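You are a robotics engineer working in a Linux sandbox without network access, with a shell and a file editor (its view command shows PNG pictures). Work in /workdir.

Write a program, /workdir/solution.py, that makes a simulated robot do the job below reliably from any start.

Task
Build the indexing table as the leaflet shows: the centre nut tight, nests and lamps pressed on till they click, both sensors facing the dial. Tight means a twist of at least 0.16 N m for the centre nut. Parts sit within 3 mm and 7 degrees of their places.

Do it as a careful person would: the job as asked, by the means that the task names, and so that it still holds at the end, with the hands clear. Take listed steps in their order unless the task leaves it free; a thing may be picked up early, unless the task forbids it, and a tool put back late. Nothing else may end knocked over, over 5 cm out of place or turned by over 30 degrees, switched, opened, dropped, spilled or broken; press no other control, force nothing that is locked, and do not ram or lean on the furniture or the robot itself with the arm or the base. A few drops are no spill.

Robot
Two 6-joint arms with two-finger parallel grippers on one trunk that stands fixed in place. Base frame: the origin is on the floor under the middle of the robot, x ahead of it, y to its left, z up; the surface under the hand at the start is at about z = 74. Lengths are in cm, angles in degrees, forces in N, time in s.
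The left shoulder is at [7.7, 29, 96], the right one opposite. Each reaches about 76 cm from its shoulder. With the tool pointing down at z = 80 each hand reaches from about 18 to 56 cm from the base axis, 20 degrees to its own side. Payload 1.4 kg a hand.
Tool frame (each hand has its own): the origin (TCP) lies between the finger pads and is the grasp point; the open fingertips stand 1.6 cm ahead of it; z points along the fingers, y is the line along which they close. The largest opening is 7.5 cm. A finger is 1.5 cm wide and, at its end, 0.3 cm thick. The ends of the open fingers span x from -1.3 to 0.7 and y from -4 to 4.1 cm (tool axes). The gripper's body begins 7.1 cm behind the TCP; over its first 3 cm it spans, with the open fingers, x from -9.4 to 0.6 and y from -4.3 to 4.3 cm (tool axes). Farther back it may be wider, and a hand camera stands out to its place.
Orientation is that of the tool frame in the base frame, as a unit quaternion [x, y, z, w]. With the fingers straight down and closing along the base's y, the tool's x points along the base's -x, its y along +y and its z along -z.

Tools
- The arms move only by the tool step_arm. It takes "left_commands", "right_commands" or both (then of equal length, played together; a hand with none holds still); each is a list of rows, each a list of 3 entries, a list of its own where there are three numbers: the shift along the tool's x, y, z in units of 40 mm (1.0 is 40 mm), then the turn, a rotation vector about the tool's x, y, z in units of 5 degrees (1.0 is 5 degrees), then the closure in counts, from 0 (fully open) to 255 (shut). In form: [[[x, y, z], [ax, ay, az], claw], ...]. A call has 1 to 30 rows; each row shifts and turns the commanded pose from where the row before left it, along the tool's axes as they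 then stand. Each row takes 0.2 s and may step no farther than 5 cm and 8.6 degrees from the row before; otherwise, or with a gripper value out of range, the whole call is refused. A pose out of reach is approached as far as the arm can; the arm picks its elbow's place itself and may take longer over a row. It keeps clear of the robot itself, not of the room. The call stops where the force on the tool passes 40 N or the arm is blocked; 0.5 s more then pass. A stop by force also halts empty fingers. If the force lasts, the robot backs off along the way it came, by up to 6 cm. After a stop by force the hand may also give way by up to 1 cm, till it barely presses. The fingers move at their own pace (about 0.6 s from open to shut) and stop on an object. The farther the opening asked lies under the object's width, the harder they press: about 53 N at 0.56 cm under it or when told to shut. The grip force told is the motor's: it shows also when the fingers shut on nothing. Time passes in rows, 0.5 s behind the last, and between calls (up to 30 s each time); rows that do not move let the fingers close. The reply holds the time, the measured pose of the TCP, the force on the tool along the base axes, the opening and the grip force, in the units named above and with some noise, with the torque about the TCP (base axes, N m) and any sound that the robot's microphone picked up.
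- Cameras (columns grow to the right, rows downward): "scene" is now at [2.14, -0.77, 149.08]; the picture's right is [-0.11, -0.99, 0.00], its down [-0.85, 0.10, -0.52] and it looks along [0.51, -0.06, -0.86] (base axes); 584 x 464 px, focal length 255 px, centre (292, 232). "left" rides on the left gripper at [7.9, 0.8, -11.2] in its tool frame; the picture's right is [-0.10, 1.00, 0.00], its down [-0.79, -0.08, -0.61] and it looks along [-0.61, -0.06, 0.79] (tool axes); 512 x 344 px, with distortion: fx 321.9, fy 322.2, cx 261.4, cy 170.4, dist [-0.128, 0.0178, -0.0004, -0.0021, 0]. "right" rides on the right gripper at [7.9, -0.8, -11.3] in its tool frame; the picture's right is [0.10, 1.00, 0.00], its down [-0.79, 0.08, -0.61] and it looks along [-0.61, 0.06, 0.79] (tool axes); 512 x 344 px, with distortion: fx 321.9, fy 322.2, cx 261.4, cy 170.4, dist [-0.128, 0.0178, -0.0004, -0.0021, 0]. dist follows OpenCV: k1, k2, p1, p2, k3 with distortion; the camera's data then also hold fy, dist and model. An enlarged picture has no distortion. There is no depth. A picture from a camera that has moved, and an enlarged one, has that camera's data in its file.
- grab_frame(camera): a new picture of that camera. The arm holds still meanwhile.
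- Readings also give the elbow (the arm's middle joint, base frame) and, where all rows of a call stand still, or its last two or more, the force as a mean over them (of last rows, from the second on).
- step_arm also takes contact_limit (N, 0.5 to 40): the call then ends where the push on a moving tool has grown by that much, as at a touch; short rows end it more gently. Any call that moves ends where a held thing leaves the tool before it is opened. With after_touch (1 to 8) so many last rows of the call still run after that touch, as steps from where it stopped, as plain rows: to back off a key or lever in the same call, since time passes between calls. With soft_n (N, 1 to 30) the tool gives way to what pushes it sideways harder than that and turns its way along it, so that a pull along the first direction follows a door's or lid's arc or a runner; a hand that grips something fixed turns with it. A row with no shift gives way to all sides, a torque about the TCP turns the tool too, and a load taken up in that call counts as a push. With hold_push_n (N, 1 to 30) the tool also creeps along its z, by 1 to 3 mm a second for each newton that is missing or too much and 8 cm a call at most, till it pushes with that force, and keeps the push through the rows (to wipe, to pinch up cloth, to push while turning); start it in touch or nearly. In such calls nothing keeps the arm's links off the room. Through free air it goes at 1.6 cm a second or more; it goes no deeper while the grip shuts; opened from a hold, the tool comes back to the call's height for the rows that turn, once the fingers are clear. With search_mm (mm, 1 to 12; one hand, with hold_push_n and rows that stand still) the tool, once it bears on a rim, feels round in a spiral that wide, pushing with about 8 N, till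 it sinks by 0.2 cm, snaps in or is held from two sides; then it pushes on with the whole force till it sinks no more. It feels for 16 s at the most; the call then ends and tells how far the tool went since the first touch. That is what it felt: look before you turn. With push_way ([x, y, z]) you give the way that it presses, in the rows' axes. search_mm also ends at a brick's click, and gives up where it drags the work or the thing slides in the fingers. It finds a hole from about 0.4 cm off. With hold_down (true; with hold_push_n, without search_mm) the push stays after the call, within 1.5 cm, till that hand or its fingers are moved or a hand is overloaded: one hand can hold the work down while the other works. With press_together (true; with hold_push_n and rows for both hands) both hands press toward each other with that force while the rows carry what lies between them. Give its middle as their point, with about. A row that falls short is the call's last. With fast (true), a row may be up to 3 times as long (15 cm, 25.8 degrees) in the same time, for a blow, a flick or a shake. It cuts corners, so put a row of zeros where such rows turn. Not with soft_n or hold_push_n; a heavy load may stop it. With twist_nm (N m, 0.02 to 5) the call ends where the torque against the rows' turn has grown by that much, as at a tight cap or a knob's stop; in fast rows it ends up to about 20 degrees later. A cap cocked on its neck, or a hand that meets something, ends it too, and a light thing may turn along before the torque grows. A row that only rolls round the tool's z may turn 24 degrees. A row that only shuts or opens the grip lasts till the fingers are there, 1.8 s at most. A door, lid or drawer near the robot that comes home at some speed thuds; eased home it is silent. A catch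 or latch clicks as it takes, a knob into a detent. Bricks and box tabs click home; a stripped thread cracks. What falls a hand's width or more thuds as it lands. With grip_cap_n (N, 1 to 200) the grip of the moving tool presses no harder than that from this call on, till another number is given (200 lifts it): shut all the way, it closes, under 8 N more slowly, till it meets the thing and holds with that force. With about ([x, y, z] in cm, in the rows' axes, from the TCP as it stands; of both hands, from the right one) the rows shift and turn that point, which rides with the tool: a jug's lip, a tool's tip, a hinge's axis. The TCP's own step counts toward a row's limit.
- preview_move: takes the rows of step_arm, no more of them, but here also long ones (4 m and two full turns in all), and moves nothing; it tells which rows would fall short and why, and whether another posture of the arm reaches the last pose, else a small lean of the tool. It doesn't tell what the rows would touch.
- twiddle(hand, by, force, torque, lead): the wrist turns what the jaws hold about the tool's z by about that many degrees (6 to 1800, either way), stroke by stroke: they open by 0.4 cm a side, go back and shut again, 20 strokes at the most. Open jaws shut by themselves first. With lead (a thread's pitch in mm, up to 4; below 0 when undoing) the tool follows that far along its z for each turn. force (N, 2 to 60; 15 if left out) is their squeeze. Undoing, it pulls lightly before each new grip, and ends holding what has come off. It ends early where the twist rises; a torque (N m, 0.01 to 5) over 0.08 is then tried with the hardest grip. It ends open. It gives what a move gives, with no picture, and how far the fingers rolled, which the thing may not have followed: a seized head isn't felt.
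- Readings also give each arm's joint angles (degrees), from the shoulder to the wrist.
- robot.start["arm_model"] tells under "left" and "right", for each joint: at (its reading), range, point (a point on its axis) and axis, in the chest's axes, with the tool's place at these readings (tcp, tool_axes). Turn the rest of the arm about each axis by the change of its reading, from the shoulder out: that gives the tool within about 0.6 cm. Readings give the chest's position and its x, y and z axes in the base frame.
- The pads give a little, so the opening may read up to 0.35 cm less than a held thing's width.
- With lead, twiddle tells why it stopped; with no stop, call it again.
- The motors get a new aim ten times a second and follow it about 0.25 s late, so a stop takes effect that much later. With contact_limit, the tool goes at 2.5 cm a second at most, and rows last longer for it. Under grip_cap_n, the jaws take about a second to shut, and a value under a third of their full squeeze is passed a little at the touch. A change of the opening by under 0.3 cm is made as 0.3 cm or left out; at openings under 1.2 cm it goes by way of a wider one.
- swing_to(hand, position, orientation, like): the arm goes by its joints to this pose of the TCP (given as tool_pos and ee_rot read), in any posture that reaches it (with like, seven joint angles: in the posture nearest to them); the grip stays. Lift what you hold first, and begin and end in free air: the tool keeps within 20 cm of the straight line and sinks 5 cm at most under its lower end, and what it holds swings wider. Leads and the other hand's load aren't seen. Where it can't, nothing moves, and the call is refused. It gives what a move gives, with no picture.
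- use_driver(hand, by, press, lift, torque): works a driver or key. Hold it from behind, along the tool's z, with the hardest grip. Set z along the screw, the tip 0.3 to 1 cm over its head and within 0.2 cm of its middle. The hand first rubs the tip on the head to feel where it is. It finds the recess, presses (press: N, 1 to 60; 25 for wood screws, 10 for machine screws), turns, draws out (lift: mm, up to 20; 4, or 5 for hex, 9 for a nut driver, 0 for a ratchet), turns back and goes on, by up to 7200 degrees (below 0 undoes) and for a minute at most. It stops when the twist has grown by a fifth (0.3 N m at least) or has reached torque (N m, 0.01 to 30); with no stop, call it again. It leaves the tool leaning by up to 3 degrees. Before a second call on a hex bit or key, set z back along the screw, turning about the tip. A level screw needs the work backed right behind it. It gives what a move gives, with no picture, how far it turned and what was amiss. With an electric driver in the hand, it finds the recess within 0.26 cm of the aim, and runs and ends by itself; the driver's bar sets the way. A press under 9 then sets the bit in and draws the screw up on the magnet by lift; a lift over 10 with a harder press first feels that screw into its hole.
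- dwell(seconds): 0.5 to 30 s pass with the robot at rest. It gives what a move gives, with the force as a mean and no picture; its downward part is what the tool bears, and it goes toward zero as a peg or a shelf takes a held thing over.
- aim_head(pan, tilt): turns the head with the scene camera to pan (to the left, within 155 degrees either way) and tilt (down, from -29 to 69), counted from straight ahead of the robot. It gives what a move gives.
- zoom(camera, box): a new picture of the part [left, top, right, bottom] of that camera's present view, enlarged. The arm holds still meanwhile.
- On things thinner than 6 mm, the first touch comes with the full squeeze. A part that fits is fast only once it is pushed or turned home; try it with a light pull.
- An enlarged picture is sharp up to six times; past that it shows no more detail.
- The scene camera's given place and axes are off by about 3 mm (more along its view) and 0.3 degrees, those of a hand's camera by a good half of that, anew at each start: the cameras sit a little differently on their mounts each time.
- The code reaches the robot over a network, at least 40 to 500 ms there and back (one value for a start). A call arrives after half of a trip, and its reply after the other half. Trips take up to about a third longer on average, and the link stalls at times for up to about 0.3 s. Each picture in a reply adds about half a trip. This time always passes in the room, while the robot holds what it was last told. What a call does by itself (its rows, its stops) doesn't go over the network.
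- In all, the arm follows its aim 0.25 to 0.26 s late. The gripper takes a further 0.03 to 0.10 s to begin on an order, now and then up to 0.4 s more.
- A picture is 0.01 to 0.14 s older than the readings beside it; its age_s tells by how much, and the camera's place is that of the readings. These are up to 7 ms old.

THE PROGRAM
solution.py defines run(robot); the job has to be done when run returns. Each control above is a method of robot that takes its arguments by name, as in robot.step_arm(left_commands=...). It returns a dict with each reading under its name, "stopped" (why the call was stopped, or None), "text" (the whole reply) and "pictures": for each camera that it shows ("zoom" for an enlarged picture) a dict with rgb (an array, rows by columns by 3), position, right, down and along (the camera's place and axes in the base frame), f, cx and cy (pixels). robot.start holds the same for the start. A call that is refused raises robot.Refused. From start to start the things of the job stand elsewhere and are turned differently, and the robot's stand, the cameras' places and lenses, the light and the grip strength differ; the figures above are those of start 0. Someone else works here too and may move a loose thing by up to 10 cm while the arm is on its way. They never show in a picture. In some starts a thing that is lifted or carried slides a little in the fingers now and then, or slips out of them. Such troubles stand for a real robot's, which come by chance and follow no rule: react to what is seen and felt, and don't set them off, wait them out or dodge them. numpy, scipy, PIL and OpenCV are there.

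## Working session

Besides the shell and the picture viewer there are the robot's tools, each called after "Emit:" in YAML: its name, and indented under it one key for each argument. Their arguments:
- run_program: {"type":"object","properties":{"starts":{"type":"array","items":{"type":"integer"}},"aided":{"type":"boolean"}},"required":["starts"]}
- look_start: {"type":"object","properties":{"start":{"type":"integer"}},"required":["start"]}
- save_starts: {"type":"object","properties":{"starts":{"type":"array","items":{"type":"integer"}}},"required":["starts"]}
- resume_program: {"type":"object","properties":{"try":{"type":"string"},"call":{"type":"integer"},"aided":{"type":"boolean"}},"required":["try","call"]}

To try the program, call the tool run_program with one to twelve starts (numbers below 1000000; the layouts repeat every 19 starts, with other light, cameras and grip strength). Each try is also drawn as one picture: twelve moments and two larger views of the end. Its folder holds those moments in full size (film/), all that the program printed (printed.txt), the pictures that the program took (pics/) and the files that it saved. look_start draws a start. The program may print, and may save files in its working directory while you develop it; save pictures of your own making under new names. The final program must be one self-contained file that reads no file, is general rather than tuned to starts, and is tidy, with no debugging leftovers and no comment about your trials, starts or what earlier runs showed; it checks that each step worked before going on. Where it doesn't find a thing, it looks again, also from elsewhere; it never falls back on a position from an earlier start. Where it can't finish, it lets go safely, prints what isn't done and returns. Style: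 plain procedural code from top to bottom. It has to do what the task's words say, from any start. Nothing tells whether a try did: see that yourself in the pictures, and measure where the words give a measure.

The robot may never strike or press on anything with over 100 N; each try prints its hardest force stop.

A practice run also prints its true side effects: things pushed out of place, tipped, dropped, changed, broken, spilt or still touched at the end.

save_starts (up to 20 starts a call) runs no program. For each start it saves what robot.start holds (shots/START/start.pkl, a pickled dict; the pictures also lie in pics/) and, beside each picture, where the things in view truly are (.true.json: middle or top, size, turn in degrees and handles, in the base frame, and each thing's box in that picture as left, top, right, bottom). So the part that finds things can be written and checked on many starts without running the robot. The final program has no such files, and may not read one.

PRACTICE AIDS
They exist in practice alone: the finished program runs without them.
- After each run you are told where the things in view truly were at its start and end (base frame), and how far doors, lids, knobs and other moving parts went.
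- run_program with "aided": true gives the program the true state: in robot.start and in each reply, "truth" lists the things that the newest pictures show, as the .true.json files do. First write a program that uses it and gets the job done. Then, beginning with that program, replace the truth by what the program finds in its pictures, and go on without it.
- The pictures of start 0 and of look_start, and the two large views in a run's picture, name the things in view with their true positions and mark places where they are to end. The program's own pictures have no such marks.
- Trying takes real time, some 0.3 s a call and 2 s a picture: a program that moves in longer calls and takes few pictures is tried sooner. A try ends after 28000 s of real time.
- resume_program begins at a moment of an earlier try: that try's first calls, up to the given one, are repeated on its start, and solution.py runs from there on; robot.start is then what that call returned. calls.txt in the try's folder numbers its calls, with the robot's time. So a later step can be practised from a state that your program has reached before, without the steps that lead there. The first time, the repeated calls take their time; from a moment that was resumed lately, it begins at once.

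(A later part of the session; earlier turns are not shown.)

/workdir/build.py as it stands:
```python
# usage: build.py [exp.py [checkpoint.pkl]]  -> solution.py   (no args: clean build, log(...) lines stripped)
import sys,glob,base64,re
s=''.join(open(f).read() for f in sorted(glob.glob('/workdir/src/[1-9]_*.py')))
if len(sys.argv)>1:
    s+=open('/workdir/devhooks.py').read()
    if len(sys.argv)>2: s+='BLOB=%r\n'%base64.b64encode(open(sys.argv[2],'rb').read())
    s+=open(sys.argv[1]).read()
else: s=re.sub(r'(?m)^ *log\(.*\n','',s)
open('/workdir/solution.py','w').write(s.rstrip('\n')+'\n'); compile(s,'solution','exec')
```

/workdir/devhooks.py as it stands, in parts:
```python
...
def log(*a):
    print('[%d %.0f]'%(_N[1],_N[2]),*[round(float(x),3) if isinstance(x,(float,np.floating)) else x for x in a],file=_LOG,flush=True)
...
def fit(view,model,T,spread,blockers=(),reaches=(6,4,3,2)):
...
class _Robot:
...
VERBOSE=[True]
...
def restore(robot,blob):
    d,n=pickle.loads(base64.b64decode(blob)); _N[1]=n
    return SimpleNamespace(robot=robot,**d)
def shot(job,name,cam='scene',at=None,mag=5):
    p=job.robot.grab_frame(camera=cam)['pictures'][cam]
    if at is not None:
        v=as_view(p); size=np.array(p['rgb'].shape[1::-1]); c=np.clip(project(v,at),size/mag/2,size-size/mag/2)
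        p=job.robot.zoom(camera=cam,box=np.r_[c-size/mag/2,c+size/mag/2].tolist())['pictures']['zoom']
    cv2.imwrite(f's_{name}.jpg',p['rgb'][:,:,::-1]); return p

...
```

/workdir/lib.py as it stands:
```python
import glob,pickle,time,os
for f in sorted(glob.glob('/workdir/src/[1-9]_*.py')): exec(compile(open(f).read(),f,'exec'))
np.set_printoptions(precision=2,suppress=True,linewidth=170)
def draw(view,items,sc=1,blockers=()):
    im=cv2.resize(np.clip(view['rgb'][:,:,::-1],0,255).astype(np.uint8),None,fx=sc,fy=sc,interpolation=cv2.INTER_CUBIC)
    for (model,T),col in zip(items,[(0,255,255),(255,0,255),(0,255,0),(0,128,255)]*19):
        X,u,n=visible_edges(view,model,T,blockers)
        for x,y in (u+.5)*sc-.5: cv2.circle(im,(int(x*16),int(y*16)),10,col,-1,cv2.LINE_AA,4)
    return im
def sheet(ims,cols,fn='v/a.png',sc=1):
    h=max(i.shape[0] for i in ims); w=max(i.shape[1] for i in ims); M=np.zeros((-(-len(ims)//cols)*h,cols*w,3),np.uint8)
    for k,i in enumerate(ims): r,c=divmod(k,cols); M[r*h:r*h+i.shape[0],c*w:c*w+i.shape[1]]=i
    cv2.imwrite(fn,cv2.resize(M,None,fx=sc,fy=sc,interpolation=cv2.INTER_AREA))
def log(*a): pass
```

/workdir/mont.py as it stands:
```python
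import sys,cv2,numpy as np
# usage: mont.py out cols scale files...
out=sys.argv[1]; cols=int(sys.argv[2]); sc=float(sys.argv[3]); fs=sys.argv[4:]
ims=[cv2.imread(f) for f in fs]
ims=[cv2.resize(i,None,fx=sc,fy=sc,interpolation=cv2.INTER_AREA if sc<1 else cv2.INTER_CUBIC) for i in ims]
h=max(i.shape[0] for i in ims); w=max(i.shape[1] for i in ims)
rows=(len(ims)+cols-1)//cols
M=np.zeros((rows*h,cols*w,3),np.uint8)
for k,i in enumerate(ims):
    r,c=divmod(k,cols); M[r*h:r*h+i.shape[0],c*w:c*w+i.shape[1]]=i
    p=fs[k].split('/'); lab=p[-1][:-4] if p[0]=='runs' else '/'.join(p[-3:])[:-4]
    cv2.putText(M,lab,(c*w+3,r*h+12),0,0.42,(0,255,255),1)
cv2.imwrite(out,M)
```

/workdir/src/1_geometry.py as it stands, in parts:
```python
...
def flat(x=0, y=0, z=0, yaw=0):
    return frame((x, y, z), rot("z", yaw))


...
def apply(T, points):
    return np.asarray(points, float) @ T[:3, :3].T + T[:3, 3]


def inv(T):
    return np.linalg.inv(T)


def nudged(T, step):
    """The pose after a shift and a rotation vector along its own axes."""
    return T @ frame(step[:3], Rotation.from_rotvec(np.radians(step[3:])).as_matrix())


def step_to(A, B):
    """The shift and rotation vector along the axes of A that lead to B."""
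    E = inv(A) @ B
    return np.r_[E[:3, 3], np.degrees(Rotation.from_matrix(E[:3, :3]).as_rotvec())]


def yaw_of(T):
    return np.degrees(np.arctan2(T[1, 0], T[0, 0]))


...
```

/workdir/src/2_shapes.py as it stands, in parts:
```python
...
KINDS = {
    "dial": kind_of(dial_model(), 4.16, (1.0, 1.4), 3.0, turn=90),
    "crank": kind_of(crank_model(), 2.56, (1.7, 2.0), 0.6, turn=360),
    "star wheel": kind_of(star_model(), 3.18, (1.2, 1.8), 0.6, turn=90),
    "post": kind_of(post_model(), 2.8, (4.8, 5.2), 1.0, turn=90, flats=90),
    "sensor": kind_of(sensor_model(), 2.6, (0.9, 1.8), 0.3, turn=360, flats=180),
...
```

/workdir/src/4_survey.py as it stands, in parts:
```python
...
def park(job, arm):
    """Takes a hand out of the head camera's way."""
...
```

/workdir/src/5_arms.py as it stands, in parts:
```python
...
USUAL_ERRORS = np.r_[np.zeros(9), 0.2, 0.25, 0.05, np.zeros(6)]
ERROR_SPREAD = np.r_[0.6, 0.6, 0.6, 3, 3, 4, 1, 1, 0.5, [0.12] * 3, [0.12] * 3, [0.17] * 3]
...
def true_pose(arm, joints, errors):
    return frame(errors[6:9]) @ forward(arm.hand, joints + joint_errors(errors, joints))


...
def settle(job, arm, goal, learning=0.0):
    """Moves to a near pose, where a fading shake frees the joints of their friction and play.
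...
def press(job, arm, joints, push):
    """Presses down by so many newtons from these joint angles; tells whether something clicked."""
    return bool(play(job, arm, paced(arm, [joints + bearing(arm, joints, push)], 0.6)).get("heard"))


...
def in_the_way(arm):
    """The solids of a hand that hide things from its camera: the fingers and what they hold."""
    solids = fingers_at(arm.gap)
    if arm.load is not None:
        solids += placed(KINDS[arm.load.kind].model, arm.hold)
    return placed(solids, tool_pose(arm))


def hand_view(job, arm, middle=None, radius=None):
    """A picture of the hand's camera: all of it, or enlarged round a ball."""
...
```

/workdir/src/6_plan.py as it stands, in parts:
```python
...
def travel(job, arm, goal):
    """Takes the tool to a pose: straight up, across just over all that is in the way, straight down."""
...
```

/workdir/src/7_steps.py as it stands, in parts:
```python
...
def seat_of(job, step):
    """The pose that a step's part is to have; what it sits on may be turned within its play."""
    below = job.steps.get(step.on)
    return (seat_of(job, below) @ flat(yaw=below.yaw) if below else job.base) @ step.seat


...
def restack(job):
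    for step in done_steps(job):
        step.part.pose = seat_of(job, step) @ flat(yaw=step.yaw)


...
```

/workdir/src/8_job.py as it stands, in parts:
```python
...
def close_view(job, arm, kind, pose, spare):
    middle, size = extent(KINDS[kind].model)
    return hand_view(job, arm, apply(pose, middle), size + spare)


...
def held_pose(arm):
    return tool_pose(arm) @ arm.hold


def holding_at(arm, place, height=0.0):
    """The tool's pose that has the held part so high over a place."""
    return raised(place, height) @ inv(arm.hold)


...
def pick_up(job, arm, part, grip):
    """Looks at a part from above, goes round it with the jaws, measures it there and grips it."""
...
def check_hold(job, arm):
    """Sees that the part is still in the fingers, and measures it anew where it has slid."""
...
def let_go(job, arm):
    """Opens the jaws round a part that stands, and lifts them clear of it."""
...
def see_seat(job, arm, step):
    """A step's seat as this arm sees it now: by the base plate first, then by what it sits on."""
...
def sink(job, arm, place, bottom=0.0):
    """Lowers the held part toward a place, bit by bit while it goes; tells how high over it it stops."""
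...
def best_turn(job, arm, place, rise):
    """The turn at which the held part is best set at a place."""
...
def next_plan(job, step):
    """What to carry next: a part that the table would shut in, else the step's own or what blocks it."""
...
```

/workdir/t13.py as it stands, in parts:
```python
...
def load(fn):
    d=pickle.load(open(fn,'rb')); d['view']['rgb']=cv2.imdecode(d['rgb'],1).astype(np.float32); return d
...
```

```bash
cd /workdir && for s in 3 5 7; do echo == $s; awk '/checkpoint green_lamp/{f=1} f' runs/025_start$s/log.txt | grep -E " sink" | sed -E 's/^\[[0-9 ]*\] *sink [0-9.]+ //; s/\[ *([-0-9.]+) +([-0-9.]+) +([-0-9.]+)[^]]*\]/(\1 \2 \3)/g' | head -30 | tr '\n' ' '; echo; done
```

```text
== 3
(0.06 -0.02 0.88) (0.12 -0.2 0.87) (0.13 0.07 0.87) (0.14 0.04 0.86) (0.04 0.04 0.86) (0.07 -0.11 0.83) (0.04 0.05 0.85) (0.2 -0.35 0.85) (0.17 0.06 0.86) (0.05 0.15 0.72) (0.06 0.13 0.69) (0.09 0.1 0.75) (0.03 0.06 0.68) (0.26 0.14 0.84) (0.27 0.1 0.82) (0.36 0.07 0.88) (0.54 -0.22 0.82) (0.2 0.02 0.86) (0.16 0.08 0.86) (0.12 -0.03 0.83) (0.2 -0.04 0.87) (0.21 0.21 0.76) (0.2 0.21 0.71) (-0.18 0.06 0.31) [705 1534]   sink -0.687 (-0.14 0.03 0.22) (-0.35 0.01 0.68) (-0.31 -0.03 0.69) (-0.31 -0. 0.68) (-0.42 0.09 0.63) (-0.27 -0.1 0.62) 
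== 5
(-0.13 -0.02 0.6) (-0.14 0.01 0.5) (-0.14 0.03 0.57) (-0.14 0.02 0.52) (-0.14 0.06 0.57) (-0.13 0.06 0.49) (0.05 0.11 0.71) (0.43 0.16 0.72) (-0.1 -0.05 0.59) (-0.12 -0.05 0.55) (-0.05 0.06 0.63) (-0.06 0.09 0.54) (0.01 0.07 0.64) (0.02 0.07 0.57) (-0.19 0. 0.62) (-0.2 0.06 0.55) (0.11 0.08 0.74) (-0.15 0.05 0.63) (-0.16 0.05 0.53) (0. 0.04 0.68) (0.34 0.12 0.7) (0.08 -0.1 0.69) (0.3 -0.05 0.69) (0.11 0.03 0.68) (0.12 0.02 0.6) (0.02 -0.02 0.71) (0.3 0.07 0.66) (-0.2 -0.75 9.29) 
== 7
(-0.21 -0.14 0.51) (-0.22 -0.15 0.37) (0. 0.07 0.57) (-0.02 0.07 0.55) (-0.17 -0.07 0.49) (-0.17 -0.08 0.37) (0.03 0.13 0.92) (0.13 0.04 0.88) (0.01 -0. 0.83) (-0.03 -0.06 0.7) (0.11 0.08 0.87) (0.1 0.1 0.88) (-0.14 -0.12 0.76) (0.03 0.03 0.91) (0.05 -0.01 0.9) (0.06 -0.03 0.88) (-0.06 0.06 0.89) (0.04 0.18 0.85) (-0.13 -0.36 0.36) [639 1369]   sink -0.636 (-0.11 0.72 0.3) (0.07 -0.04 0.76) (0.09 -0.02 0.74) (0.08 0.06 0.8) (0.11 0.07 0.76) (0.08 0.03 0.76) (0.2 0.08 0.75) (0.07 0.13 0.74) (0.1 0.19 0.79) (-0.05 0.01 0.61) (-0.08 -0.04 0.69) 
```

```bash
cd /workdir && grep -h "arm was blocked" runs/025_start*/log.txt | cut -c1-420 | head -3; cat > x12.py <<'EOF'
def run(robot):
    robot=_Robot(robot); VERBOSE[0]=False; KEEP[0]=True
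    job=restore(robot,BLOB)
    try:
        for name in ('green lamp','red lamp'):
            step=job.steps[name]; plan=next_plan(job,step); arm=plan.arm
            pick_up(job,arm,plan.part,plan.grip)
            seat=seat_of(job,step); turn=flat(yaw=best_turn(job,arm,seat,step.rise))
            travel(job,arm,holding_at(arm,seat@turn,step.rise+1.6))
            settle(job,arm,holding_at(arm,seat@turn,step.rise+1.5),learning=.3)
            check_hold(job,arm); seat=see_seat(job,arm,step)
            v=hand_view(job,arm,apply(seat,(0,0,0)),3); cv2.imwrite('s_%s_0.jpg'%name,np.clip(v['rgb'][:,:,::-1]*2,0,255))
            for k in range(4):
                settle(job,arm,holding_at(arm,seat@turn,step.rise+.6))
                h=sink(job,arm,seat@turn)
                v=hand_view(job,arm,apply(seat,(0,0,0)),3); cv2.imwrite('s_%s_%d_a.jpg'%(name,k),np.clip(v['rgb'][:,:,::-1]*2,0,255))
                joints=arm.motors; done=False
                for push in (8,13,18,23,28):
                    done=press(job,arm,joints,push); log('press',push,done,step_to(seat@turn,held_pose(arm)),robot.last[arm.hand+'_wrist_force'])
                    if done: break
                press(job,arm,arm.motors,0); log('eased',step_to(seat@turn,held_pose(arm)))
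                v=hand_view(job,arm,apply(seat,(0,0,0)),3); cv2.imwrite('s_%s_%d_b.jpg'%(name,k),np.clip(v['rgb'][:,:,::-1]*2,0,255))
                if done: break
            part=arm.load; let_go(job,arm); step.part=part; restack(job)
            seat=see_seat(job,arm,step); kind=KINDS[step.kind]
            found=fit(close_view(job,arm,step.kind,seat,.5),kind.model,seat,(.1,.1,.6,1,1,.01),in_the_way(arm),(14,10,6,4,3)); log('SEATED',step_to(seat,found['pose']),found['share'])
        park(job,arm); shot(job,'end',at=apply(job.base,(8.5,-12.5,4)),mag=6)
    except Exception: log('CRASH',traceback.format_exc())
EOF
python3 build.py x12.py runs/025_start0/ck_green_lamp.pkl
```

```text
[353 790]    step_arm l 7  F [-2.8, 0.3, 5.0] gap 3.69 52.6 stopped in row 7 (left hand): the arm was blocked; the commanded pose is now the measured one {'heard': 'snap'}
[341 774]    step_arm r 19  F [0.2, 0.1, 1.0] gap 3.67 57.5 stopped in row 19 (right hand): the arm was blocked; the commanded pose is now the measured one {'heard': 'snap'}
[363 817]    step_arm r 19  F [0.5, -0.8, 0.2] gap 3.67 58.2 stopped in row 19 (right hand): the arm was blocked; the commanded pose is now the measured one {'heard': 'snap'}
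```

Emit:
resume_program:
  try: "025_start0"
  call: 526

```text
start 0: the program ran to its end; ended at 1232 s after 60 calls; force stops 0; side effects: none; picture: runs/026_start0/film.png
truly, at the start (base frame, cm): short bush middle [31.6, -18.4, 74.6], turned 41.0 degrees; tall bush middle [51.5, 18.7, 74.9], turned -76.0 degrees; drive crank middle [32.2, -30.2, 75.4], turned 146.0 degrees; star wheel middle [39.4, 37.1, 75.8], turned 179.0 degrees; dial plate middle [69.6, 38.9, 75.1], turned -157.0 degrees; red workpiece middle [48.1, -42.7, 75.2], turned -153.0 degrees; yellow workpiece middle [30.9, -9.7, 75.2], turned 45.0 degrees; green workpiece middle [34.9, -50.9, 75.2], turned 61.0 degrees; blue workpiece middle [67.4, -32.7, 75.2], turned -131.0 degrees; sensor post middle [37.6, 27.2, 77.6], turned 137.0 degrees; light sensor middle [48.7, 39.6, 75.4], turned -104.0 degrees; sensor post middle [61.8, 13.7, 77.6], turned -41.0 degrees; light sensor middle [31.7, 38.9, 75.4], turned 109.0 degrees; centre nut middle [31.3, 3.8, 74.8], turned 169.0 degrees; dial nest middle [45.3, -32.2, 74.9], turned 119.0 degrees; dial nest middle [45.7, -21.7, 74.9], turned 49.0 degrees
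truly, at the end (base frame, cm): short bush middle [46.0, -5.0, 77.2], turned 41.0 degrees; tall bush middle [46.0, 2.0, 77.5], turned 173.0 degrees; drive crank middle [46.0, -6.0, 79.2], turned -90.0 degrees; star wheel middle [46.0, 2.0, 80.2], turned 88.0 degrees; dial plate middle [46.0, 2.0, 82.1], turned 177.0 degrees; red workpiece middle [40.6, 2.3, 83.9], turned 115.0 degrees; yellow workpiece middle [45.7, -3.5, 83.9], turned -47.0 degrees; green workpiece middle [51.4, 1.7, 83.9], turned 40.0 degrees; blue workpiece middle [46.3, 7.4, 83.9], turned -104.0 degrees; sensor post middle [55.6, 2.0, 80.2], turned 91.0 degrees; light sensor middle [55.2, 1.9, 84.2], turned -88.0 degrees; sensor post middle [46.0, 11.6, 80.2], turned -90.0 degrees; light sensor middle [46.0, 11.1, 84.2], turned 0.0 degrees; centre nut middle [46.0, 2.0, 84.1], turned -131.0 degrees; dial nest middle [51.4, 1.7, 82.6], turned 148.0 degrees; dial nest middle [45.7, -3.4, 82.6], turned -113.0 degrees
[ WARN:0@785.035] global loadsave.cpp:1063 imwrite_ Unsupported depth image for selected encoder is fallbacked to CV_8U.
```

```bash
cd /workdir; grep -vE "   fit" runs/026_start0/log.txt | cut -c1-170; python3 mont.py v/a.png 4 0.8 runs/026_start0/s_*.jpg
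```

```text
[529 1132]   look green lamp 1.021 0.813 [-0.25 -0.23 -0.17] 0.0
[532 1141]   look green lamp 0.959 0.928 [-0.2  -0.09 -0.19] -0.0
[532 1141]   grip miss [ 0.03 -0.09 -0.01] droop [-0.03 -0.16 -0.01 -0.06  0.    0.04]
[533 1142]   turn cost 0.447
[536 1148]   hold [ 0.    0.03  0.02 -0.04 -0.08  0.  ] 0.805 loose [-0.08  0.03  0.05 -0.07 -0.06  0.  ] 0.867 
[540 1155]   sink 0.745 [-0.24  0.05  0.78 -0.15  0.54  0.16]
[541 1158]   sink 0.0 [-0.24  0.05  0.63 -0.13  0.44  0.2 ]
[543 1159] press 8 False [-0.32  0.02  0.55 -0.16  0.55  0.21] [1.1, 0.7, 7.0]
[544 1161] press 13 False [-0.51 -0.07  0.26 -0.33  0.92  0.21] [-1.6, -0.2, 11.0]
[545 1163] press 18 False [-0.62 -0.08  0.04 -0.48  1.47  0.25] [-0.9, -1.1, 14.3]
[546 1165]    step_arm r 6  F [0.2, 0.0, 19.0] gap 3.25 53.3  {'heard': 'snap'}
[546 1165] press 23 True [-0.74 -0.13 -0.4  -0.53  1.56  0.32] [0.2, 0.0, 19.0]
[547 1170] eased [-0.22  0.04  0.13 -0.15  0.41  0.24]
[553 1174] SEATED [-0.07  0.02  0.04 -0.39  0.55 -0.  ] 0.77
[556 1178]   look red lamp 1.138 0.986 [-0.23 -0.02 -0.26] -0.0
[559 1187]   look red lamp 1.117 0.865 [-0.23 -0.17 -0.31] -0.0
[559 1187]   grip miss [-0.01  0.02  0.23] droop [-0.03 -0.07 -0.19  0.01  0.08  0.07]
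[561 1190]   look red lamp 1.108 0.846 [-0.19 -0.15 -0.26] -0.0
[561 1190]   grip miss [-0.23 -0.06 -0.52] droop [-0.03 -0.07 -0.19  0.01  0.08  0.07]
[563 1194]   look red lamp 1.106 0.865 [-0.2  -0.08 -0.25] -0.0
[563 1194]   grip miss [ 0.05 -0.04 -0.05] droop [-0.03 -0.07 -0.19  0.01  0.08  0.07]
[564 1196]   turn cost 0.601
[567 1204]   hold [-0.    0.01 -0.   -0.    0.08 -0.  ] 0.825 loose [-0.08  0.01 -0.01 -0.   -2.16 -0.  ] 0.855 
[571 1210]   sink 0.414 [-0.08  0.03  0.51  0.11  0.01  0.07]
[572 1213]   sink 0.0 [-0.08  0.03  0.42  0.05  0.12  0.07]
[574 1214] press 8 False [-0.18  0.06  0.31  0.11  0.41  0.17] [-1.5, -0.4, 6.0]
[575 1216] press 13 False [-0.38 -0.01  0.01 -0.06  0.92  0.22] [-1.3, -1.0, 11.0]
[576 1218]    step_arm r 7  F [1.2, 1.1, 15.5] gap 3.29 53.2  {'heard': 'snap'}
[576 1218] press 18 True [-0.5  -0.02 -0.52 -0.11  1.3   0.28] [1.2, 1.1, 15.5]
[577 1223] eased [-0.1   0.09 -0.1   0.13  0.38  0.06]
[583 1226] SEATED [-0.09  0.03  0.07 -0.21 -0.19 -0.  ] 0.988
```

View /workdir/v/a.png

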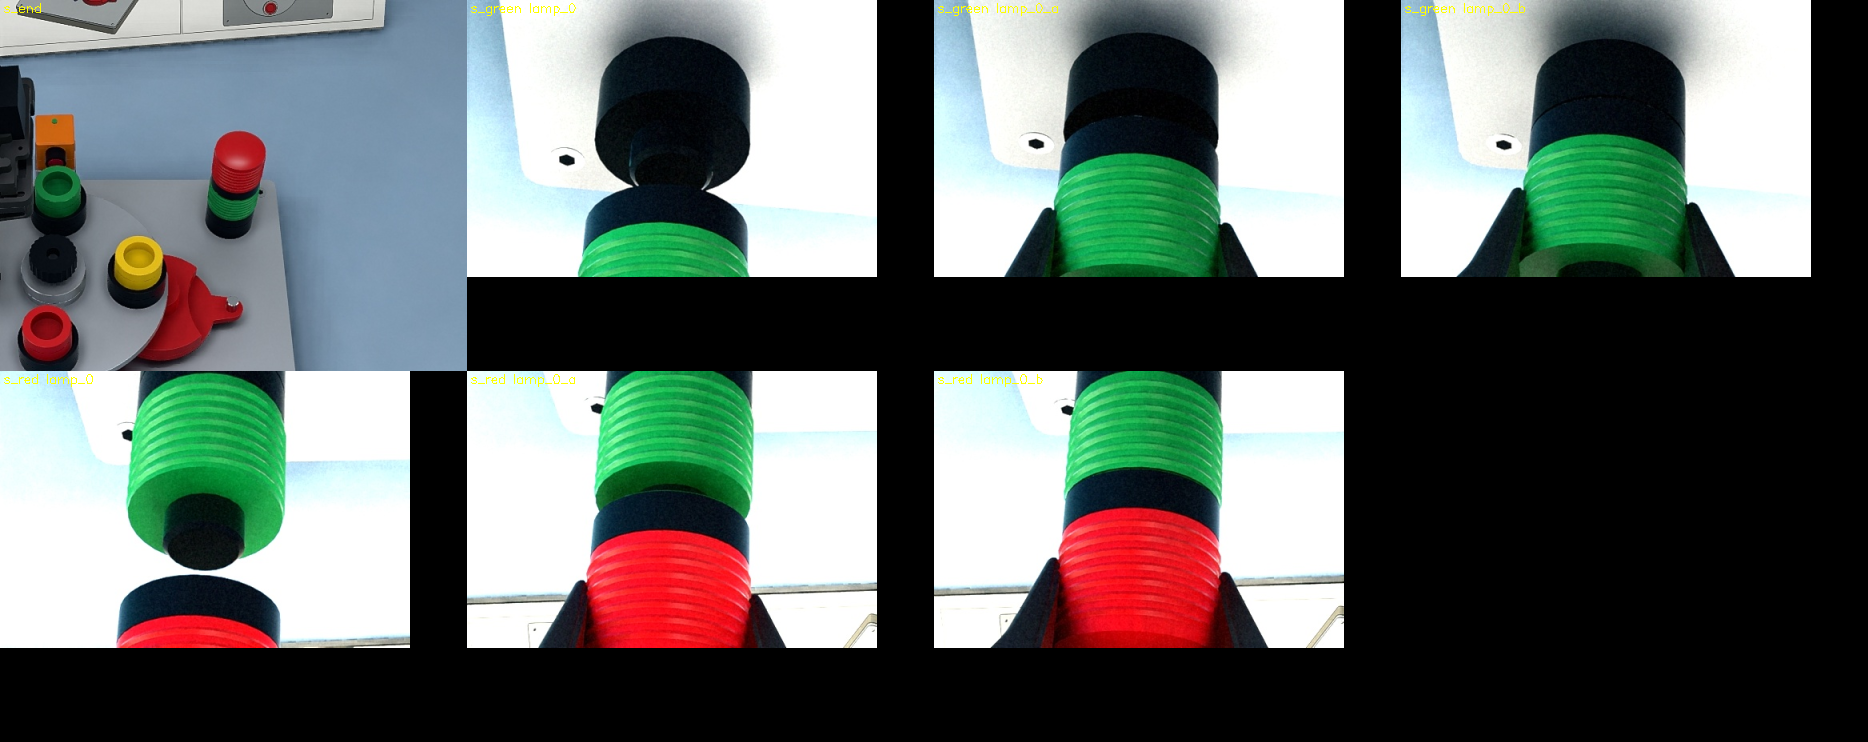

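```bash
cd /workdir && awk '/checkpoint star_wheel/{f=1} f' runs/025_start12/log.txt | cut -c1-200 | head -14; echo; awk '/checkpoint tall_bush/{f=1} /checkpoint short_bush/{f=0} f' runs/025_start9/log.txt | grep -vE "fit [0-9]+ model" | cut -c1-260 | head -50
```

```text
[107 210] checkpoint star_wheel call 107
[107 210] CARRY star wheel -> star wheel left tilt 43.0 cost 2.478 from [69.1 44.9]
[111 221]    fit 38 star wheel share 0.23 n 315 [ 0.   -0.03 -0.02  0.01  0.   -0.35]
[111 221]    fit 39 star wheel share 0.27 n 323 [ 0.11 -0.03 -0.04  0.02  0.02 -0.7 ]
[111 221]   look star wheel 0.422 0.269 [-0.01  0.78 -0.06] -49.057
[111 221] TROUBLE star wheel it isn't where it was
[124 229]   before [('dial', array([53.75, 23.79])), ('star wheel', array([69.1, 44.9])), ('post', array([42.51, 39.19])), ('post', array([37.57, 25.08])), ('sensor', array([47.73, 49.58])), ('sensor'
[124 229] SURVEY 20 0.741 new: []
[124 229] CARRY star wheel -> star wheel left tilt 43.0 cost 2.476 from [69.08 44.88]
[127 241]    fit 40 star wheel share 0.24 n 310 [ 0.07 -0.07 -0.07 -0.01  0.01 -0.05]
[127 241]    fit 41 star wheel share 0.22 n 312 [-0.    0.    0.01 -0.02  0.01 -1.34]
[127 241]   look star wheel 0.408 0.218 [ 0.27  0.71 -0.06] -37.391
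[127 241] TROUBLE star wheel it isn't where it was
[140 248]   before [('dial', array([53.74, 23.8 ])), ('star wheel', array([69.08, 44.88])), ('post', array([42.5 , 39.19])), ('post', array([37.57, 25.07])), ('sensor', array([47.72, 49.56])), ('senso

[3 3] checkpoint tall_bush call 3
[18 12]   before []
[18 12] SURVEY 20 0.891 new: []
[29 35] CAL left 5 [ 0.49 -0.13 -0.16 -2.26  0.09 -0.64 -1.41 -0.44  0.01  0.18  0.23  0.03  0.02  0.1   0.09  0.01  0.02  0.  ]
[41 56] CAL right 5 [ 0.18 -0.18  0.24  4.58  1.84 -2.66  1.55  0.33 -0.39  0.08  0.36  0.12 -0.07 -0.04 -0.25  0.06 -0.03  0.01]
[42 61] CARRY sensor -> [32. -4.] right tilt 49.0 cost 8.356 from [67.86  0.23]
[45 71]    fit 11 sensor share 0.72 n 173 [ 0.02  0.01  0.03 -0.04  0.05 -4.9 ]
[45 71]    fit 12 sensor share 0.79 n 172 [-0.05 -0.03 -0.02 -0.05  0.03 -1.11]
[45 71]   look sensor 0.474 0.791 [0.7  0.24 0.01] -0.007
[47 77]    step_arm r 15  F [-2.5, -2.3, 3.4] gap 4.22 0.1 stopped in row 6 (right hand): the force on the tool passed its limit at 40 N (the readings are from after the stop); the commanded pose is now the measured one 
[49 78]    fit 13 sensor share 0.55 n 106 [ 0.09 -0.02  0.09  0.   -0.06  1.42]
[49 78]    fit 14 sensor share 0.42 n 105 [-0.02 -0.06  0.02 -0.02  0.03 -0.21]
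[49 78]   look sensor 0.198 0.419 [5.8  1.63 0.12] 37.21
[49 78] TROUBLE tall bush it isn't where it was
[64 87]   before [('dial', array([53.63, 22.49])), ('crank', array([ 31.29, -20.7 ])), ('star wheel', array([31.64, 14.06])), ('post', array([42.68, 43.18])), ('post', array([40.35, 19.9 ])), ('sensor', array([62.27, 44.49])), ('sensor', array([67.86,  0.23]))
[64 87] SURVEY 20 0.891 new: []
[64 87] CARRY sensor -> [32. -4.] right tilt 49.0 cost 7.662 from [67.89 -0.18]
[65 104]    step_arm r 29  F [5.9, 3.8, -1.9] gap 4.22 0.2 stopped in row 29 (right hand): the arm was blocked; the commanded pose is now the measured one 
[66 105] TROUBLE tall bush the arm met something
[70 109]    step_arm r 30  F [1.9, 1.0, -0.7] gap 5.2 0.1 stopped in row 4 (right hand): the force on the tool passed its limit at 40 N (the readings are from after the stop); the commanded pose is now the measured one 
[71 110] TROUBLE tall bush the arm met something
[75 113]    step_arm r 29  F [-0.3, 0.4, 0.2] gap 6.19 0.0 stopped in row 6 (right hand): the force on the tool passed its limit at 40 N (the readings are from after the stop); the commanded pose is now the measured one 
[76 114] TROUBLE tall bush the arm met something
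[91 122]   before [('dial', array([53.63, 22.49])), ('crank', array([ 31.29, -20.7 ])), ('star wheel', array([31.63, 14.06])), ('post', array([42.68, 43.18])), ('post', array([40.35, 19.9 ])), ('sensor', array([62.27, 44.49])), ('sensor', array([67.89, -0.18])
[91 122] SURVEY 20 0.898 new: [('green lamp', array([59.82, -9.34]))]
[91 122] CARRY green lamp -> [31. -4.] right tilt 25.0 cost 2.758 from [59.82 -9.34]
[94 139]    fit 15 green lamp share 0.79 n 110 [-0.13 -0.02  0.07 -0.02 -0.01  0.  ]
[94 139]    fit 16 green lamp share 0.77 n 110 [-0.02 -0.01  0.02 -0.02 -0.01  0.  ]
[94 139]   look green lamp 0.965 0.773 [-0.11 -0.13  0.09] 0.0
[97 147]    fit 17 green lamp share 0.89 n 99 [ 0.19  0.08 -0.13 -0.01  0.01  0.  ]
[97 147]    fit 18 green lamp share 0.92 n 99 [ 0.13  0.04 -0.01 -0.01  0.02  0.  ]
[97 147]   look green lamp 0.927 0.919 [-0.1  -0.1  -0.05] -0.0
[97 147]   grip miss [0.08 0.01 0.15] droop [-0.    0.06 -0.34  0.02  0.02  0.  ]
[98 149]   turn cost 0.312
[99 154]    step_arm r 20  F [1.2, 0.1, 1.2] gap 3.26 53.6  {'right hand out of reach, approached as far as the arm can': "row 20 (row 20: the arm would meet the robot's body; short by 1.0 cm and 0.0 degrees)"}
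[100 154]    fit 19 green lamp share 0.80 n 120 [ 0.   -0.01  0.02 -0.01  0.13 -0.  ]
[100 154]    fit 20 green lamp share 0.82 n 119 [ 0.14 -0.   -0.03  0.01 -0.39  0.  ]
[100 154]   hold [ 0.   -0.01  0.02 -0.01  0.13 -0.  ] 0.8 loose [ 0.14 -0.   -0.03  0.01 -0.39  0.  ] 0.824 
[101 156]   sink 1.632 [-0.59 -0.36  2.17 -1.04  1.12  0.16]
[104 160] CARRY tall bush -> tall bush right tilt 10.0 cost 1.73 from [30.92  2.16]
[107 171]    fit 21 tall bush share 0.81 n 98 [ 0.02 -0.07  0.06  0.04  0.03 -0.  ]
[107 171]    fit 22 tall bush share 0.91 n 98 [ 0.08 -0.05  0.19  0.01  0.03  0.  ]
[107 171]   look tall bush 1.128 0.908 [-0.33  0.59  0.25] 0.0
[110 179]    fit 23 tall bush share 0.98 n 98 [ 0.11 -0.12  0.1   0.   -0.04 -0.  ]
[110 179]    fit 24 tall bush share 0.98 n 98 [ 0.01 -0.    0.01  0.01 -0.05  0.  ]
[110 179]   look tall bush 0.961 0.98 [-0.31  0.64  0.36] -0.0
[110 179]   grip miss [ 0.    0.07 -0.1 ] droop [-0.03 -0.05 -0.15 -0.09  0.01  0.02]
[111 181]   turn cost 1.674
[114 189]    fit 25 tall bush share 1.00 n 70 [ 0.    0.01  0.   -0.    0.07 -0.  ]
[114 189]    fit 26 tall bush share 1.00 n 70 [-0.    0.01  0.01 -0.01  0.39  0.  ]
```

```bash
cd /workdir && python3 - <<'EOF'
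import cv2,numpy as np
a=[cv2.imread('runs/025_start12/f/038.jpg'),cv2.imread('runs/025_start12/f/040.jpg'),cv2.imread('runs/025_start9/f/011.jpg'),cv2.imread('runs/025_start9/f/013.jpg')]
top=np.hstack([np.vstack(a[:2]),np.vstack(a[2:])])
s=cv2.imread('runs/025_start9/survey18.jpg'); print(s.shape)
s=cv2.resize(s,None,fx=1500/s.shape[1],fy=1500/s.shape[1],interpolation=cv2.INTER_AREA)
top=np.pad(top,((0,0),(0,1500-top.shape[1]),(0,0)))
t=cv2.imread('runs/025_start9/s_trouble49.jpg'); t=cv2.resize(t,(470,373)); top[:373,1028:1498]=t
cv2.imwrite('v/a.png',np.vstack([top,s]))
EOF
```

```text
(736, 2336, 3)
```

View /workdir/v/a.png

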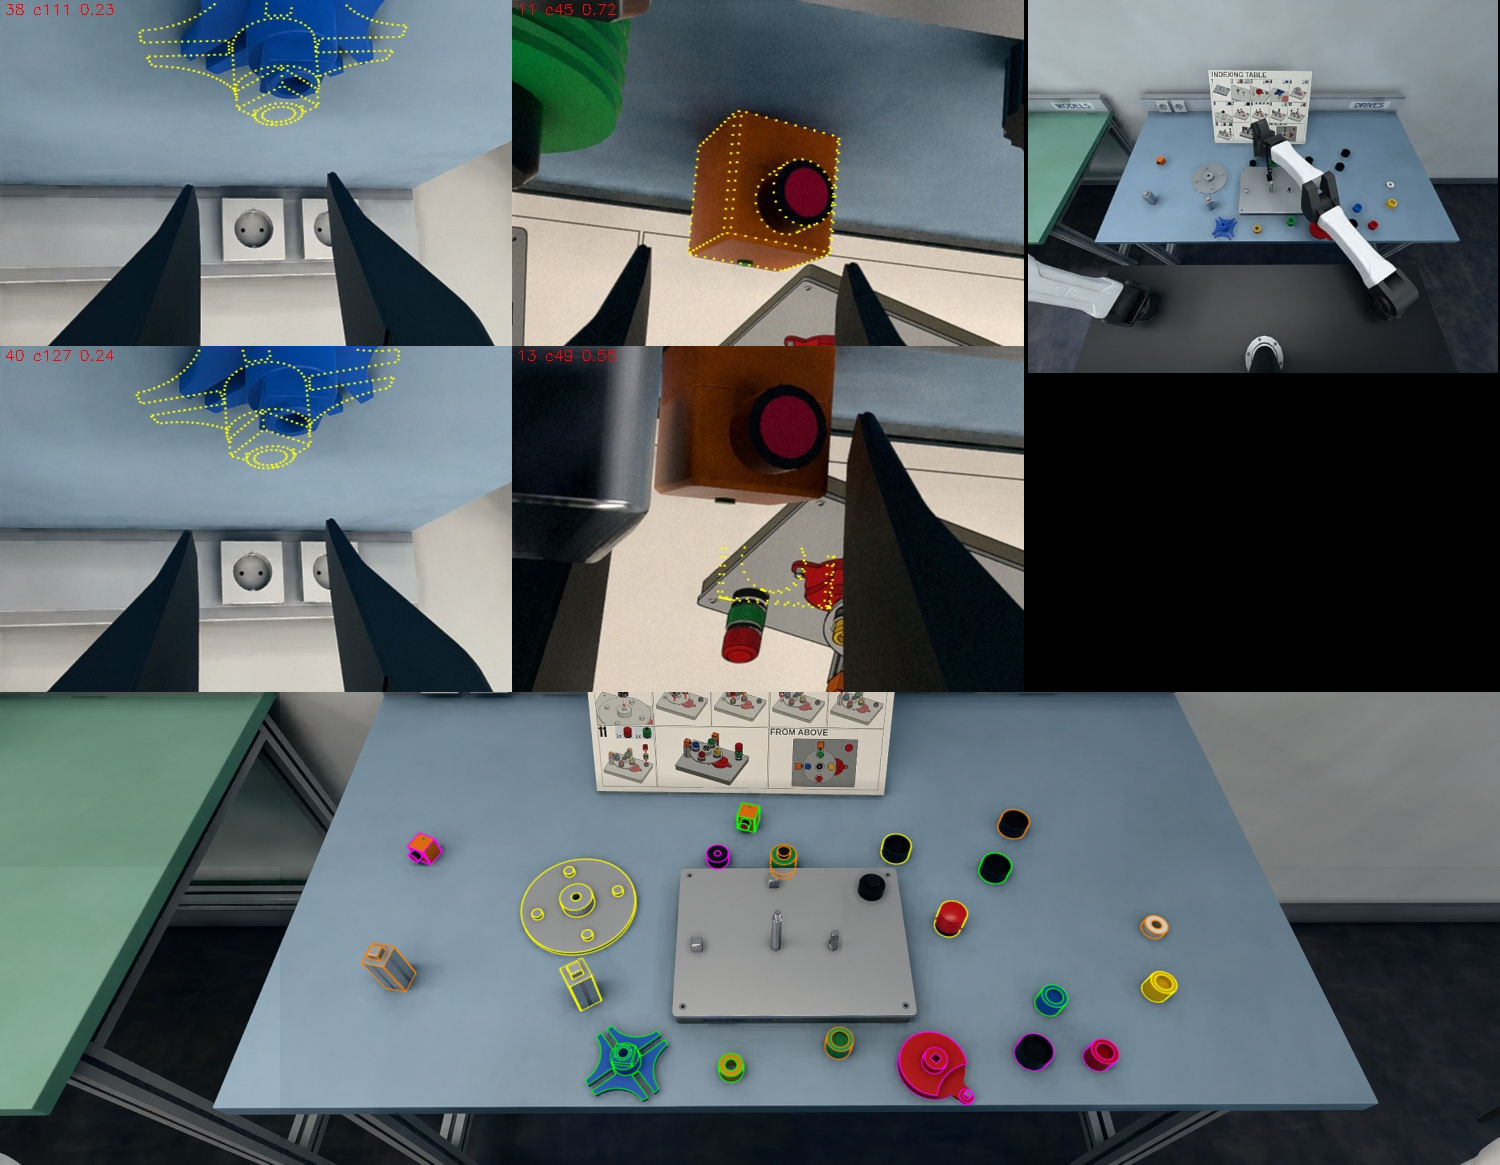

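```bash
cd /workdir && cat > t19.py <<'EOF'
from lib import *
for s in (0,3,5,7,9,12):
    for ck in ('short_bush','end'):
        d,n=pickle.load(open(f'runs/025_start{s}/ck_{ck}.pkl','rb'))
        if ck=='end': print('   base',d['base'][:3,3],yaw_of(d['base']))
        for h,a in d['arms'].items(): print(s,h[0],len(a.sightings),a.errors[:12],a.droop if ck=='end' else '')
EOF
python3 t19.py; grep -h "  look" runs/025_start*/log.txt | awk '{print}' | sed -E 's/.*\[ *([-0-9.]+) +([-0-9.]+) +([-0-9.]+) *\].*/\1 \2 \3/' | python3 -c "
import sys,numpy as np
a=np.loadtxt(sys.stdin); print(len(a),np.percentile(np.abs(a),[50,90,98],axis=0))"
```

```text
0 l 7 [ 0.82  0.    0.07 -0.42  0.91 -0.81 -0.76 -0.22  0.11  0.18  0.25  0.05] 
0 r 5 [-0.38 -0.21  0.12 -0.05  0.   -1.94 -0.53  0.3  -0.21  0.11  0.3   0.08] 
   base [45.65  1.96 76.6 ] 0.15184342211405769
0 l 24 [ 0.69  0.19  0.02 -0.53  0.99 -0.95 -0.73 -0.07  0.04  0.04  0.21  0.07] [-0.01 -0.16  0.06 -0.1   0.01  0.04]
0 r 28 [-0.01 -0.16  0.36 -0.28  0.06 -1.49 -0.31  0.06  0.01  0.13  0.23  0.03] [-0.05 -0.06 -0.13  0.08  0.07  0.01]
3 l 7 [ 0.38 -0.03  0.32  0.74 -0.92 -0.61 -0.08 -0.17  0.23  0.19  0.23  0.06] 
3 r 5 [ 0.18 -0.18  0.01 -1.66  1.49 -2.43 -1.03  0.52  0.02  0.14  0.24  0.05] 
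   base [45.71  7.18 76.6 ] 0.2257018422731764
3 l 29 [ 0.06 -0.04  0.45  0.65 -0.88 -0.95  0.03  0.08  0.03  0.07  0.11  0.11] [-0.04 -0.1  -0.23 -0.02 -0.05 -0.02]
3 r 46 [ 0.52 -0.22  0.75 -2.04  1.62 -2.11 -0.66  0.44  0.08  0.02  0.15  0.01] [-0.03  0.02  0.09 -0.04 -0.09 -0.07]
5 l 7 [ 0.42 -0.09  0.51  0.71  2.23 -0.27  0.84  0.23  0.08  0.11  0.24  0.06] 
5 r 5 [-0.76 -0.19  0.04 -1.74 -0.43 -0.99 -0.76  0.09  0.18  0.11  0.24  0.05] 
   base [46.34  1.73 76.6 ] -0.345963155501972
5 l 26 [ 0.09 -0.04  0.84  0.23  2.23 -0.65  0.98  0.52  0.29  0.13  0.23  0.04] [-0.02 -0.11 -0.18  0.13 -0.04 -0.02]
5 r 30 [-0.47 -0.02  0.56 -2.3  -0.37 -0.66 -0.53 -0.07  0.39  0.18  0.14 -0.05] [ 0.04 -0.1  -0.02 -0.05  0.07  0.04]
7 l 7 [ 0.42 -0.14  0.23 -0.61 -1.97 -0.14 -1.17 -0.24  0.09  0.16  0.28  0.08] 
7 r 5 [-0.02 -0.04  0.31 -0.78 -0.57 -5.9  -0.67  0.72 -0.13  0.14  0.28  0.07] 
   base [45.44  2.61 76.6 ] 0.2548987482316728
7 l 22 [-0.21  0.04  0.03 -0.6  -2.01 -0.73 -0.97  0.28  0.03  0.06  0.18  0.03] [ 0.   -0.11 -0.18  0.04  0.03 -0.05]
7 r 45 [ 0.01 -0.18  0.35 -0.62 -0.43 -5.77 -0.6   0.73 -0.36 -0.03  0.22 -0.13] [ 0.03  0.01  0.11 -0.07 -0.11 -0.05]
9 l 5 [ 0.49 -0.13 -0.16 -2.26  0.09 -0.64 -1.41 -0.44  0.01  0.18  0.23  0.03] 
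9 r 7 [ 0.02  0.1   0.14  4.37  1.82 -2.85  1.4   0.36 -0.23  0.16  0.42  0.14] 
   base [45.78 -3.12 76.6 ] 0.19704528564980178
9 l 13 [ 0.31 -0.1  -0.13 -2.38  0.09 -0.83 -1.3  -0.26  0.08  0.3   0.28  0.06] [-0.04 -0.05 -0.16  0.04  0.02 -0.06]
9 r 32 [ 0.38 -0.58  0.71  4.65  1.78 -2.47  1.94  0.2  -0.73  0.19  0.17  0.16] [ 0.1   0.01  0.26 -0.17  0.07  0.04]
12 l 7 [ 0.81  0.04  0.73  3.74 -1.86 -0.79  0.9  -0.4  -0.26  0.15  0.34  0.12] 
12 r 5 [-0.62 -0.4   0.48 -0.63 -0.82  3.06 -0.3   0.21 -0.25  0.1   0.29  0.07] 
   base [45.84  2.32 76.6 ] 0.07746195550830773
12 l 7 [ 0.81  0.04  0.73  3.74 -1.86 -0.79  0.9  -0.4  -0.26  0.15  0.34  0.12] [-0.   -0.05 -0.22  0.22  0.04  0.03]
12 r 9 [-0.69 -0.31  0.19 -0.46 -0.78  3.02 -0.4   0.2  -0.4   0.09  0.35  0.07] [ 0.05 -0.1  -0.03 -0.08  0.03  0.02]
265 [[0.15   0.17   0.17  ]
 [0.39   0.416  0.39  ]
 [0.7672 0.88   0.6172]]
```

```bash
cd /workdir && cat t18.py; cat t5.py; ls shots | head -50 | tr '\n' ' '
```

```text
from t5 import *
ims=[]
for s in (1,2,6,8,9,16):
    job=mkjob(s); g=height_map(job,scenery(job))
    im=cv2.applyColorMap(np.clip((g-74)*28,0,255).astype('uint8'),cv2.COLORMAP_TURBO)
    P=lambda x,y:(int((x-GRID_CORNER[0])/CELL),int((y-GRID_CORNER[1])/CELL))
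    for h in SIDES:
        for r in (50,60,70): cv2.circle(im,P(*shoulder(h)[:2]),int(r/CELL),(200,200,200),1)
    for p in job.parts:
        a=plan_carry(job,p); b=plan_carry(job,p,None,placed(BASE,job.base))
        r=min(norm(p.pose[:2,3]-shoulder(h)[:2]) for h in SIDES)
        if a.cost>4.2:
            print(s,p.kind,p.pose[:2,3],'r %.1f'%r,'now %.1f'%a.cost,a.arm.hand,'tilt %.0f'%-np.degrees(np.arcsin(a.grip[2,0])),'alone %.1f'%b.cost,'yaw %.0f'%yaw_of(p.pose))
            cv2.circle(im,P(*p.pose[:2,3]),14,(0,0,255) if np.isinf(a.cost) else (0,255,255),2)
    ims.append(np.ascontiguousarray(im[170:710,170:450].transpose(1,0,2)[::-1,::-1]))
sheet(ims,2,sc=1.3)
from lib import *
import sys,lib
def mkjob(s):
    L=pickle.load(open(f'shots/lay{s}.pkl','rb'))
    arms={h:SimpleNamespace(hand=h,errors=USUAL_ERRORS,load=None) for h in SIDES}
    return SimpleNamespace(base=L['base'],leaflet=L['leaflet'],bench=L['bench'],parts=[SimpleNamespace(kind=k,pose=T) for k,T in L['parts']],steps=leaflet_steps(),arms=arms)
if __name__=='__main__':
  for s in map(int,sys.argv[1:]):
    job=mkjob(s); t0=time.time(); out=[]
    for st in job.steps.values():
        txt=''
        for _ in range(3):
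            pl=min((plan_carry(job,p,st) for p in loose_parts(job,st.kind)),key=lambda p:p.cost); part=pl.part
            if np.isinf(pl.cost): txt+='FAIL r=%.1f'%min(norm(part.pose[:2,3]-shoulder(h)[:2]) for h in SIDES); break
            txt+=f'{pl.arm.hand[0]}{-np.degrees(np.arcsin(pl.grip[2,0])):.0f}'+('>' if pl.spot is not None else '')+f'({pl.cost:.1f})'
            if pl.spot is None: break
            part.pose=pl.spot
        st.part=part; restack(job)
        if '>' in txt or pl.cost>2: out.append(st.name+':'+txt)
    print(s,'%.0fs'%(time.time()-t0),' | '.join(out),flush=True)
0 1 10 11 12 13 14 15 16 17 18 2 3 4 5 6 7 8 9 lay0.pkl lay1.pkl lay10.pkl lay11.pkl lay12.pkl lay13.pkl lay14.pkl lay15.pkl lay16.pkl lay17.pkl lay18.pkl lay2.pkl lay3.pkl lay4.pkl lay5.pkl lay6.pkl lay7.pkl lay8.pkl lay9.pkl 
```

```bash
cd /workdir && cat > t20.py <<'EOF'
from lib import *
TRUE={0:2,3:7,5:2,7:2,9:-3,12:2}
def fitit(a,base,spread):
    joints,seen,weights=map(np.array,zip(*a.sightings))
    def res(e):
        miss=inv(base)@true_pose(a,joints,e)@nudged(a.mount,e[12:])@seen
        st=np.c_[miss[:,:3,3],np.degrees(Rotation.from_matrix(miss[:,:3,:3]).as_rotvec())]
        return np.r_[(weights@st[...,None]).ravel(),(e-USUAL_ERRORS)/spread]
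    r=least_squares(res,USUAL_ERRORS,loss='soft_l1',f_scale=2,x_scale=spread)
    return r.x,(r.fun[:-18]**2).sum()
for s in (0,3,5,7,9):
    d,n=pickle.load(open(f'runs/025_start{s}/ck_end.pkl','rb')); base=flat(46,TRUE[s],76.6)
    for h,a in d['arms'].items():
        for nm,j,sh in (('now',.6,1),('joints',4,.05),('free',4,3)):
            sp=ERROR_SPREAD.copy(); sp[:3]=j; sp[6:9]=sh
            e,c=fitit(a,base,sp); print(s,h[0],'%-6s'%nm,len(a.sightings)*6,'%4.0f'%c,e[:12])
EOF
python3 t20.py
```

```text
0 l now    144  125 [ 0.54  0.19  0.02 -0.53  0.99 -0.94 -0.31  0.08  0.05  0.04  0.21  0.07]
0 l joints 144  130 [ 0.52 -0.15  0.38 -0.55  1.   -0.95 -0.19  0.02 -0.01  0.1   0.15  0.06]
0 l free   144  124 [ 0.55  0.22  0.01 -0.55  0.99 -0.94 -0.32  0.07  0.06  0.04  0.22  0.07]
0 r now    168  225 [-0.16 -0.15  0.36 -0.28  0.06 -1.48 -0.04  0.2   0.01  0.13  0.23  0.03]
0 r joints 168  228 [-0.06 -0.14  0.37 -0.31  0.06 -1.4  -0.    0.12  0.02  0.13  0.22  0.04]
0 r free   168  225 [-0.16 -0.21  0.45 -0.32  0.06 -1.48 -0.03  0.2   0.01  0.14  0.22  0.03]
3 l now    174  161 [-0.16 -0.03  0.45  0.65 -0.88 -0.95  0.41  0.06  0.03  0.07  0.11  0.11]
3 l joints 174  168 [-0.06  0.15  0.15  0.77 -0.89 -0.86  0.3   0.02  0.02  0.03  0.13  0.12]
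3 l free   174  161 [-0.16 -0.07  0.54  0.6  -0.88 -0.95  0.42  0.05  0.04  0.08  0.1   0.11]
3 r now    276  330 [ 0.3  -0.21  0.76 -2.05  1.62 -2.11 -0.51  0.42  0.09  0.02  0.16  0.01]
3 r joints 276  344 [ 0.45 -0.41  0.98 -2.07  1.62 -1.97 -0.36  0.31  0.03  0.06  0.06  0.02]
3 r free   276  329 [ 0.3  -0.26  0.94 -2.18  1.63 -2.1  -0.49  0.42  0.13  0.03  0.14  0.01]
5 l now    156  184 [ 0.42 -0.02  0.86  0.18  2.22 -0.67  0.47  0.56  0.32  0.13  0.24  0.04]
5 l joints 156  218 [ 0.95  0.01  0.39  0.66  2.23 -0.18  0.21  0.18  0.01  0.1   0.19 -0.03]
5 l free   156  184 [ 0.41 -0.06  1.    0.08  2.23 -0.68  0.49  0.56  0.35  0.14  0.24  0.05]
5 r now    180  180 [-0.13  0.    0.55 -2.31 -0.38 -0.67 -0.69 -0.05  0.41  0.18  0.14 -0.05]
5 r joints 180  187 [-0.05 -0.63  0.96 -2.12 -0.37 -0.59 -0.49 -0.01  0.03  0.28 -0.01 -0.07]
5 r free   180  180 [-0.13 -0.02  0.59 -2.33 -0.38 -0.67 -0.68 -0.04  0.42  0.18  0.14 -0.05]
7 l now    132   88 [-0.46  0.06  0.02 -0.6  -2.01 -0.73 -0.29 -0.15  0.04  0.05  0.18  0.03]
7 l joints 132   99 [-0.67 -0.22  0.31 -0.64 -2.01 -0.9  -0.12 -0.04 -0.    0.11  0.15  0.04]
7 l free   132   88 [-0.47  0.07  0.02 -0.61 -2.01 -0.74 -0.29 -0.15  0.05  0.05  0.19  0.03]
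7 r now    270  792 [-0.25 -0.2   0.35 -0.6  -0.43 -5.78 -0.18  0.31 -0.38 -0.03  0.21 -0.13]
7 r joints 270  795 [-0.06  0.08  0.51 -0.98 -0.43 -5.61 -0.11  0.14 -0.02 -0.07  0.26 -0.1 ]
7 r free   270  792 [-0.26 -0.26  0.4  -0.6  -0.43 -5.78 -0.17  0.32 -0.4  -0.02  0.21 -0.13]
9 l now    78   51 [ 0.13 -0.1  -0.12 -2.39  0.09 -0.82 -0.98 -0.01  0.09  0.3   0.28  0.06]
9 l joints 78   73 [-0.14 -0.95  1.06 -2.72  0.11 -1.03 -0.54  0.   -0.01  0.41  0.23  0.07]
9 l free   78   51 [ 0.14 -0.1  -0.17 -2.33  0.09 -0.81 -0.99 -0.02  0.06  0.3   0.28  0.05]
9 r now    192  359 [ 0.19 -0.63  0.7   4.7   1.78 -2.46  2.08  0.45 -0.77  0.2   0.16  0.16]
9 r joints 192  409 [ 0.24  0.56  0.07  4.18  1.77 -2.42  1.81  0.24 -0.03  0.02  0.35  0.17]
9 r free   192  355 [ 0.2  -0.83  0.91  4.68  1.77 -2.46  2.14  0.48 -0.85  0.23  0.13  0.16]
```

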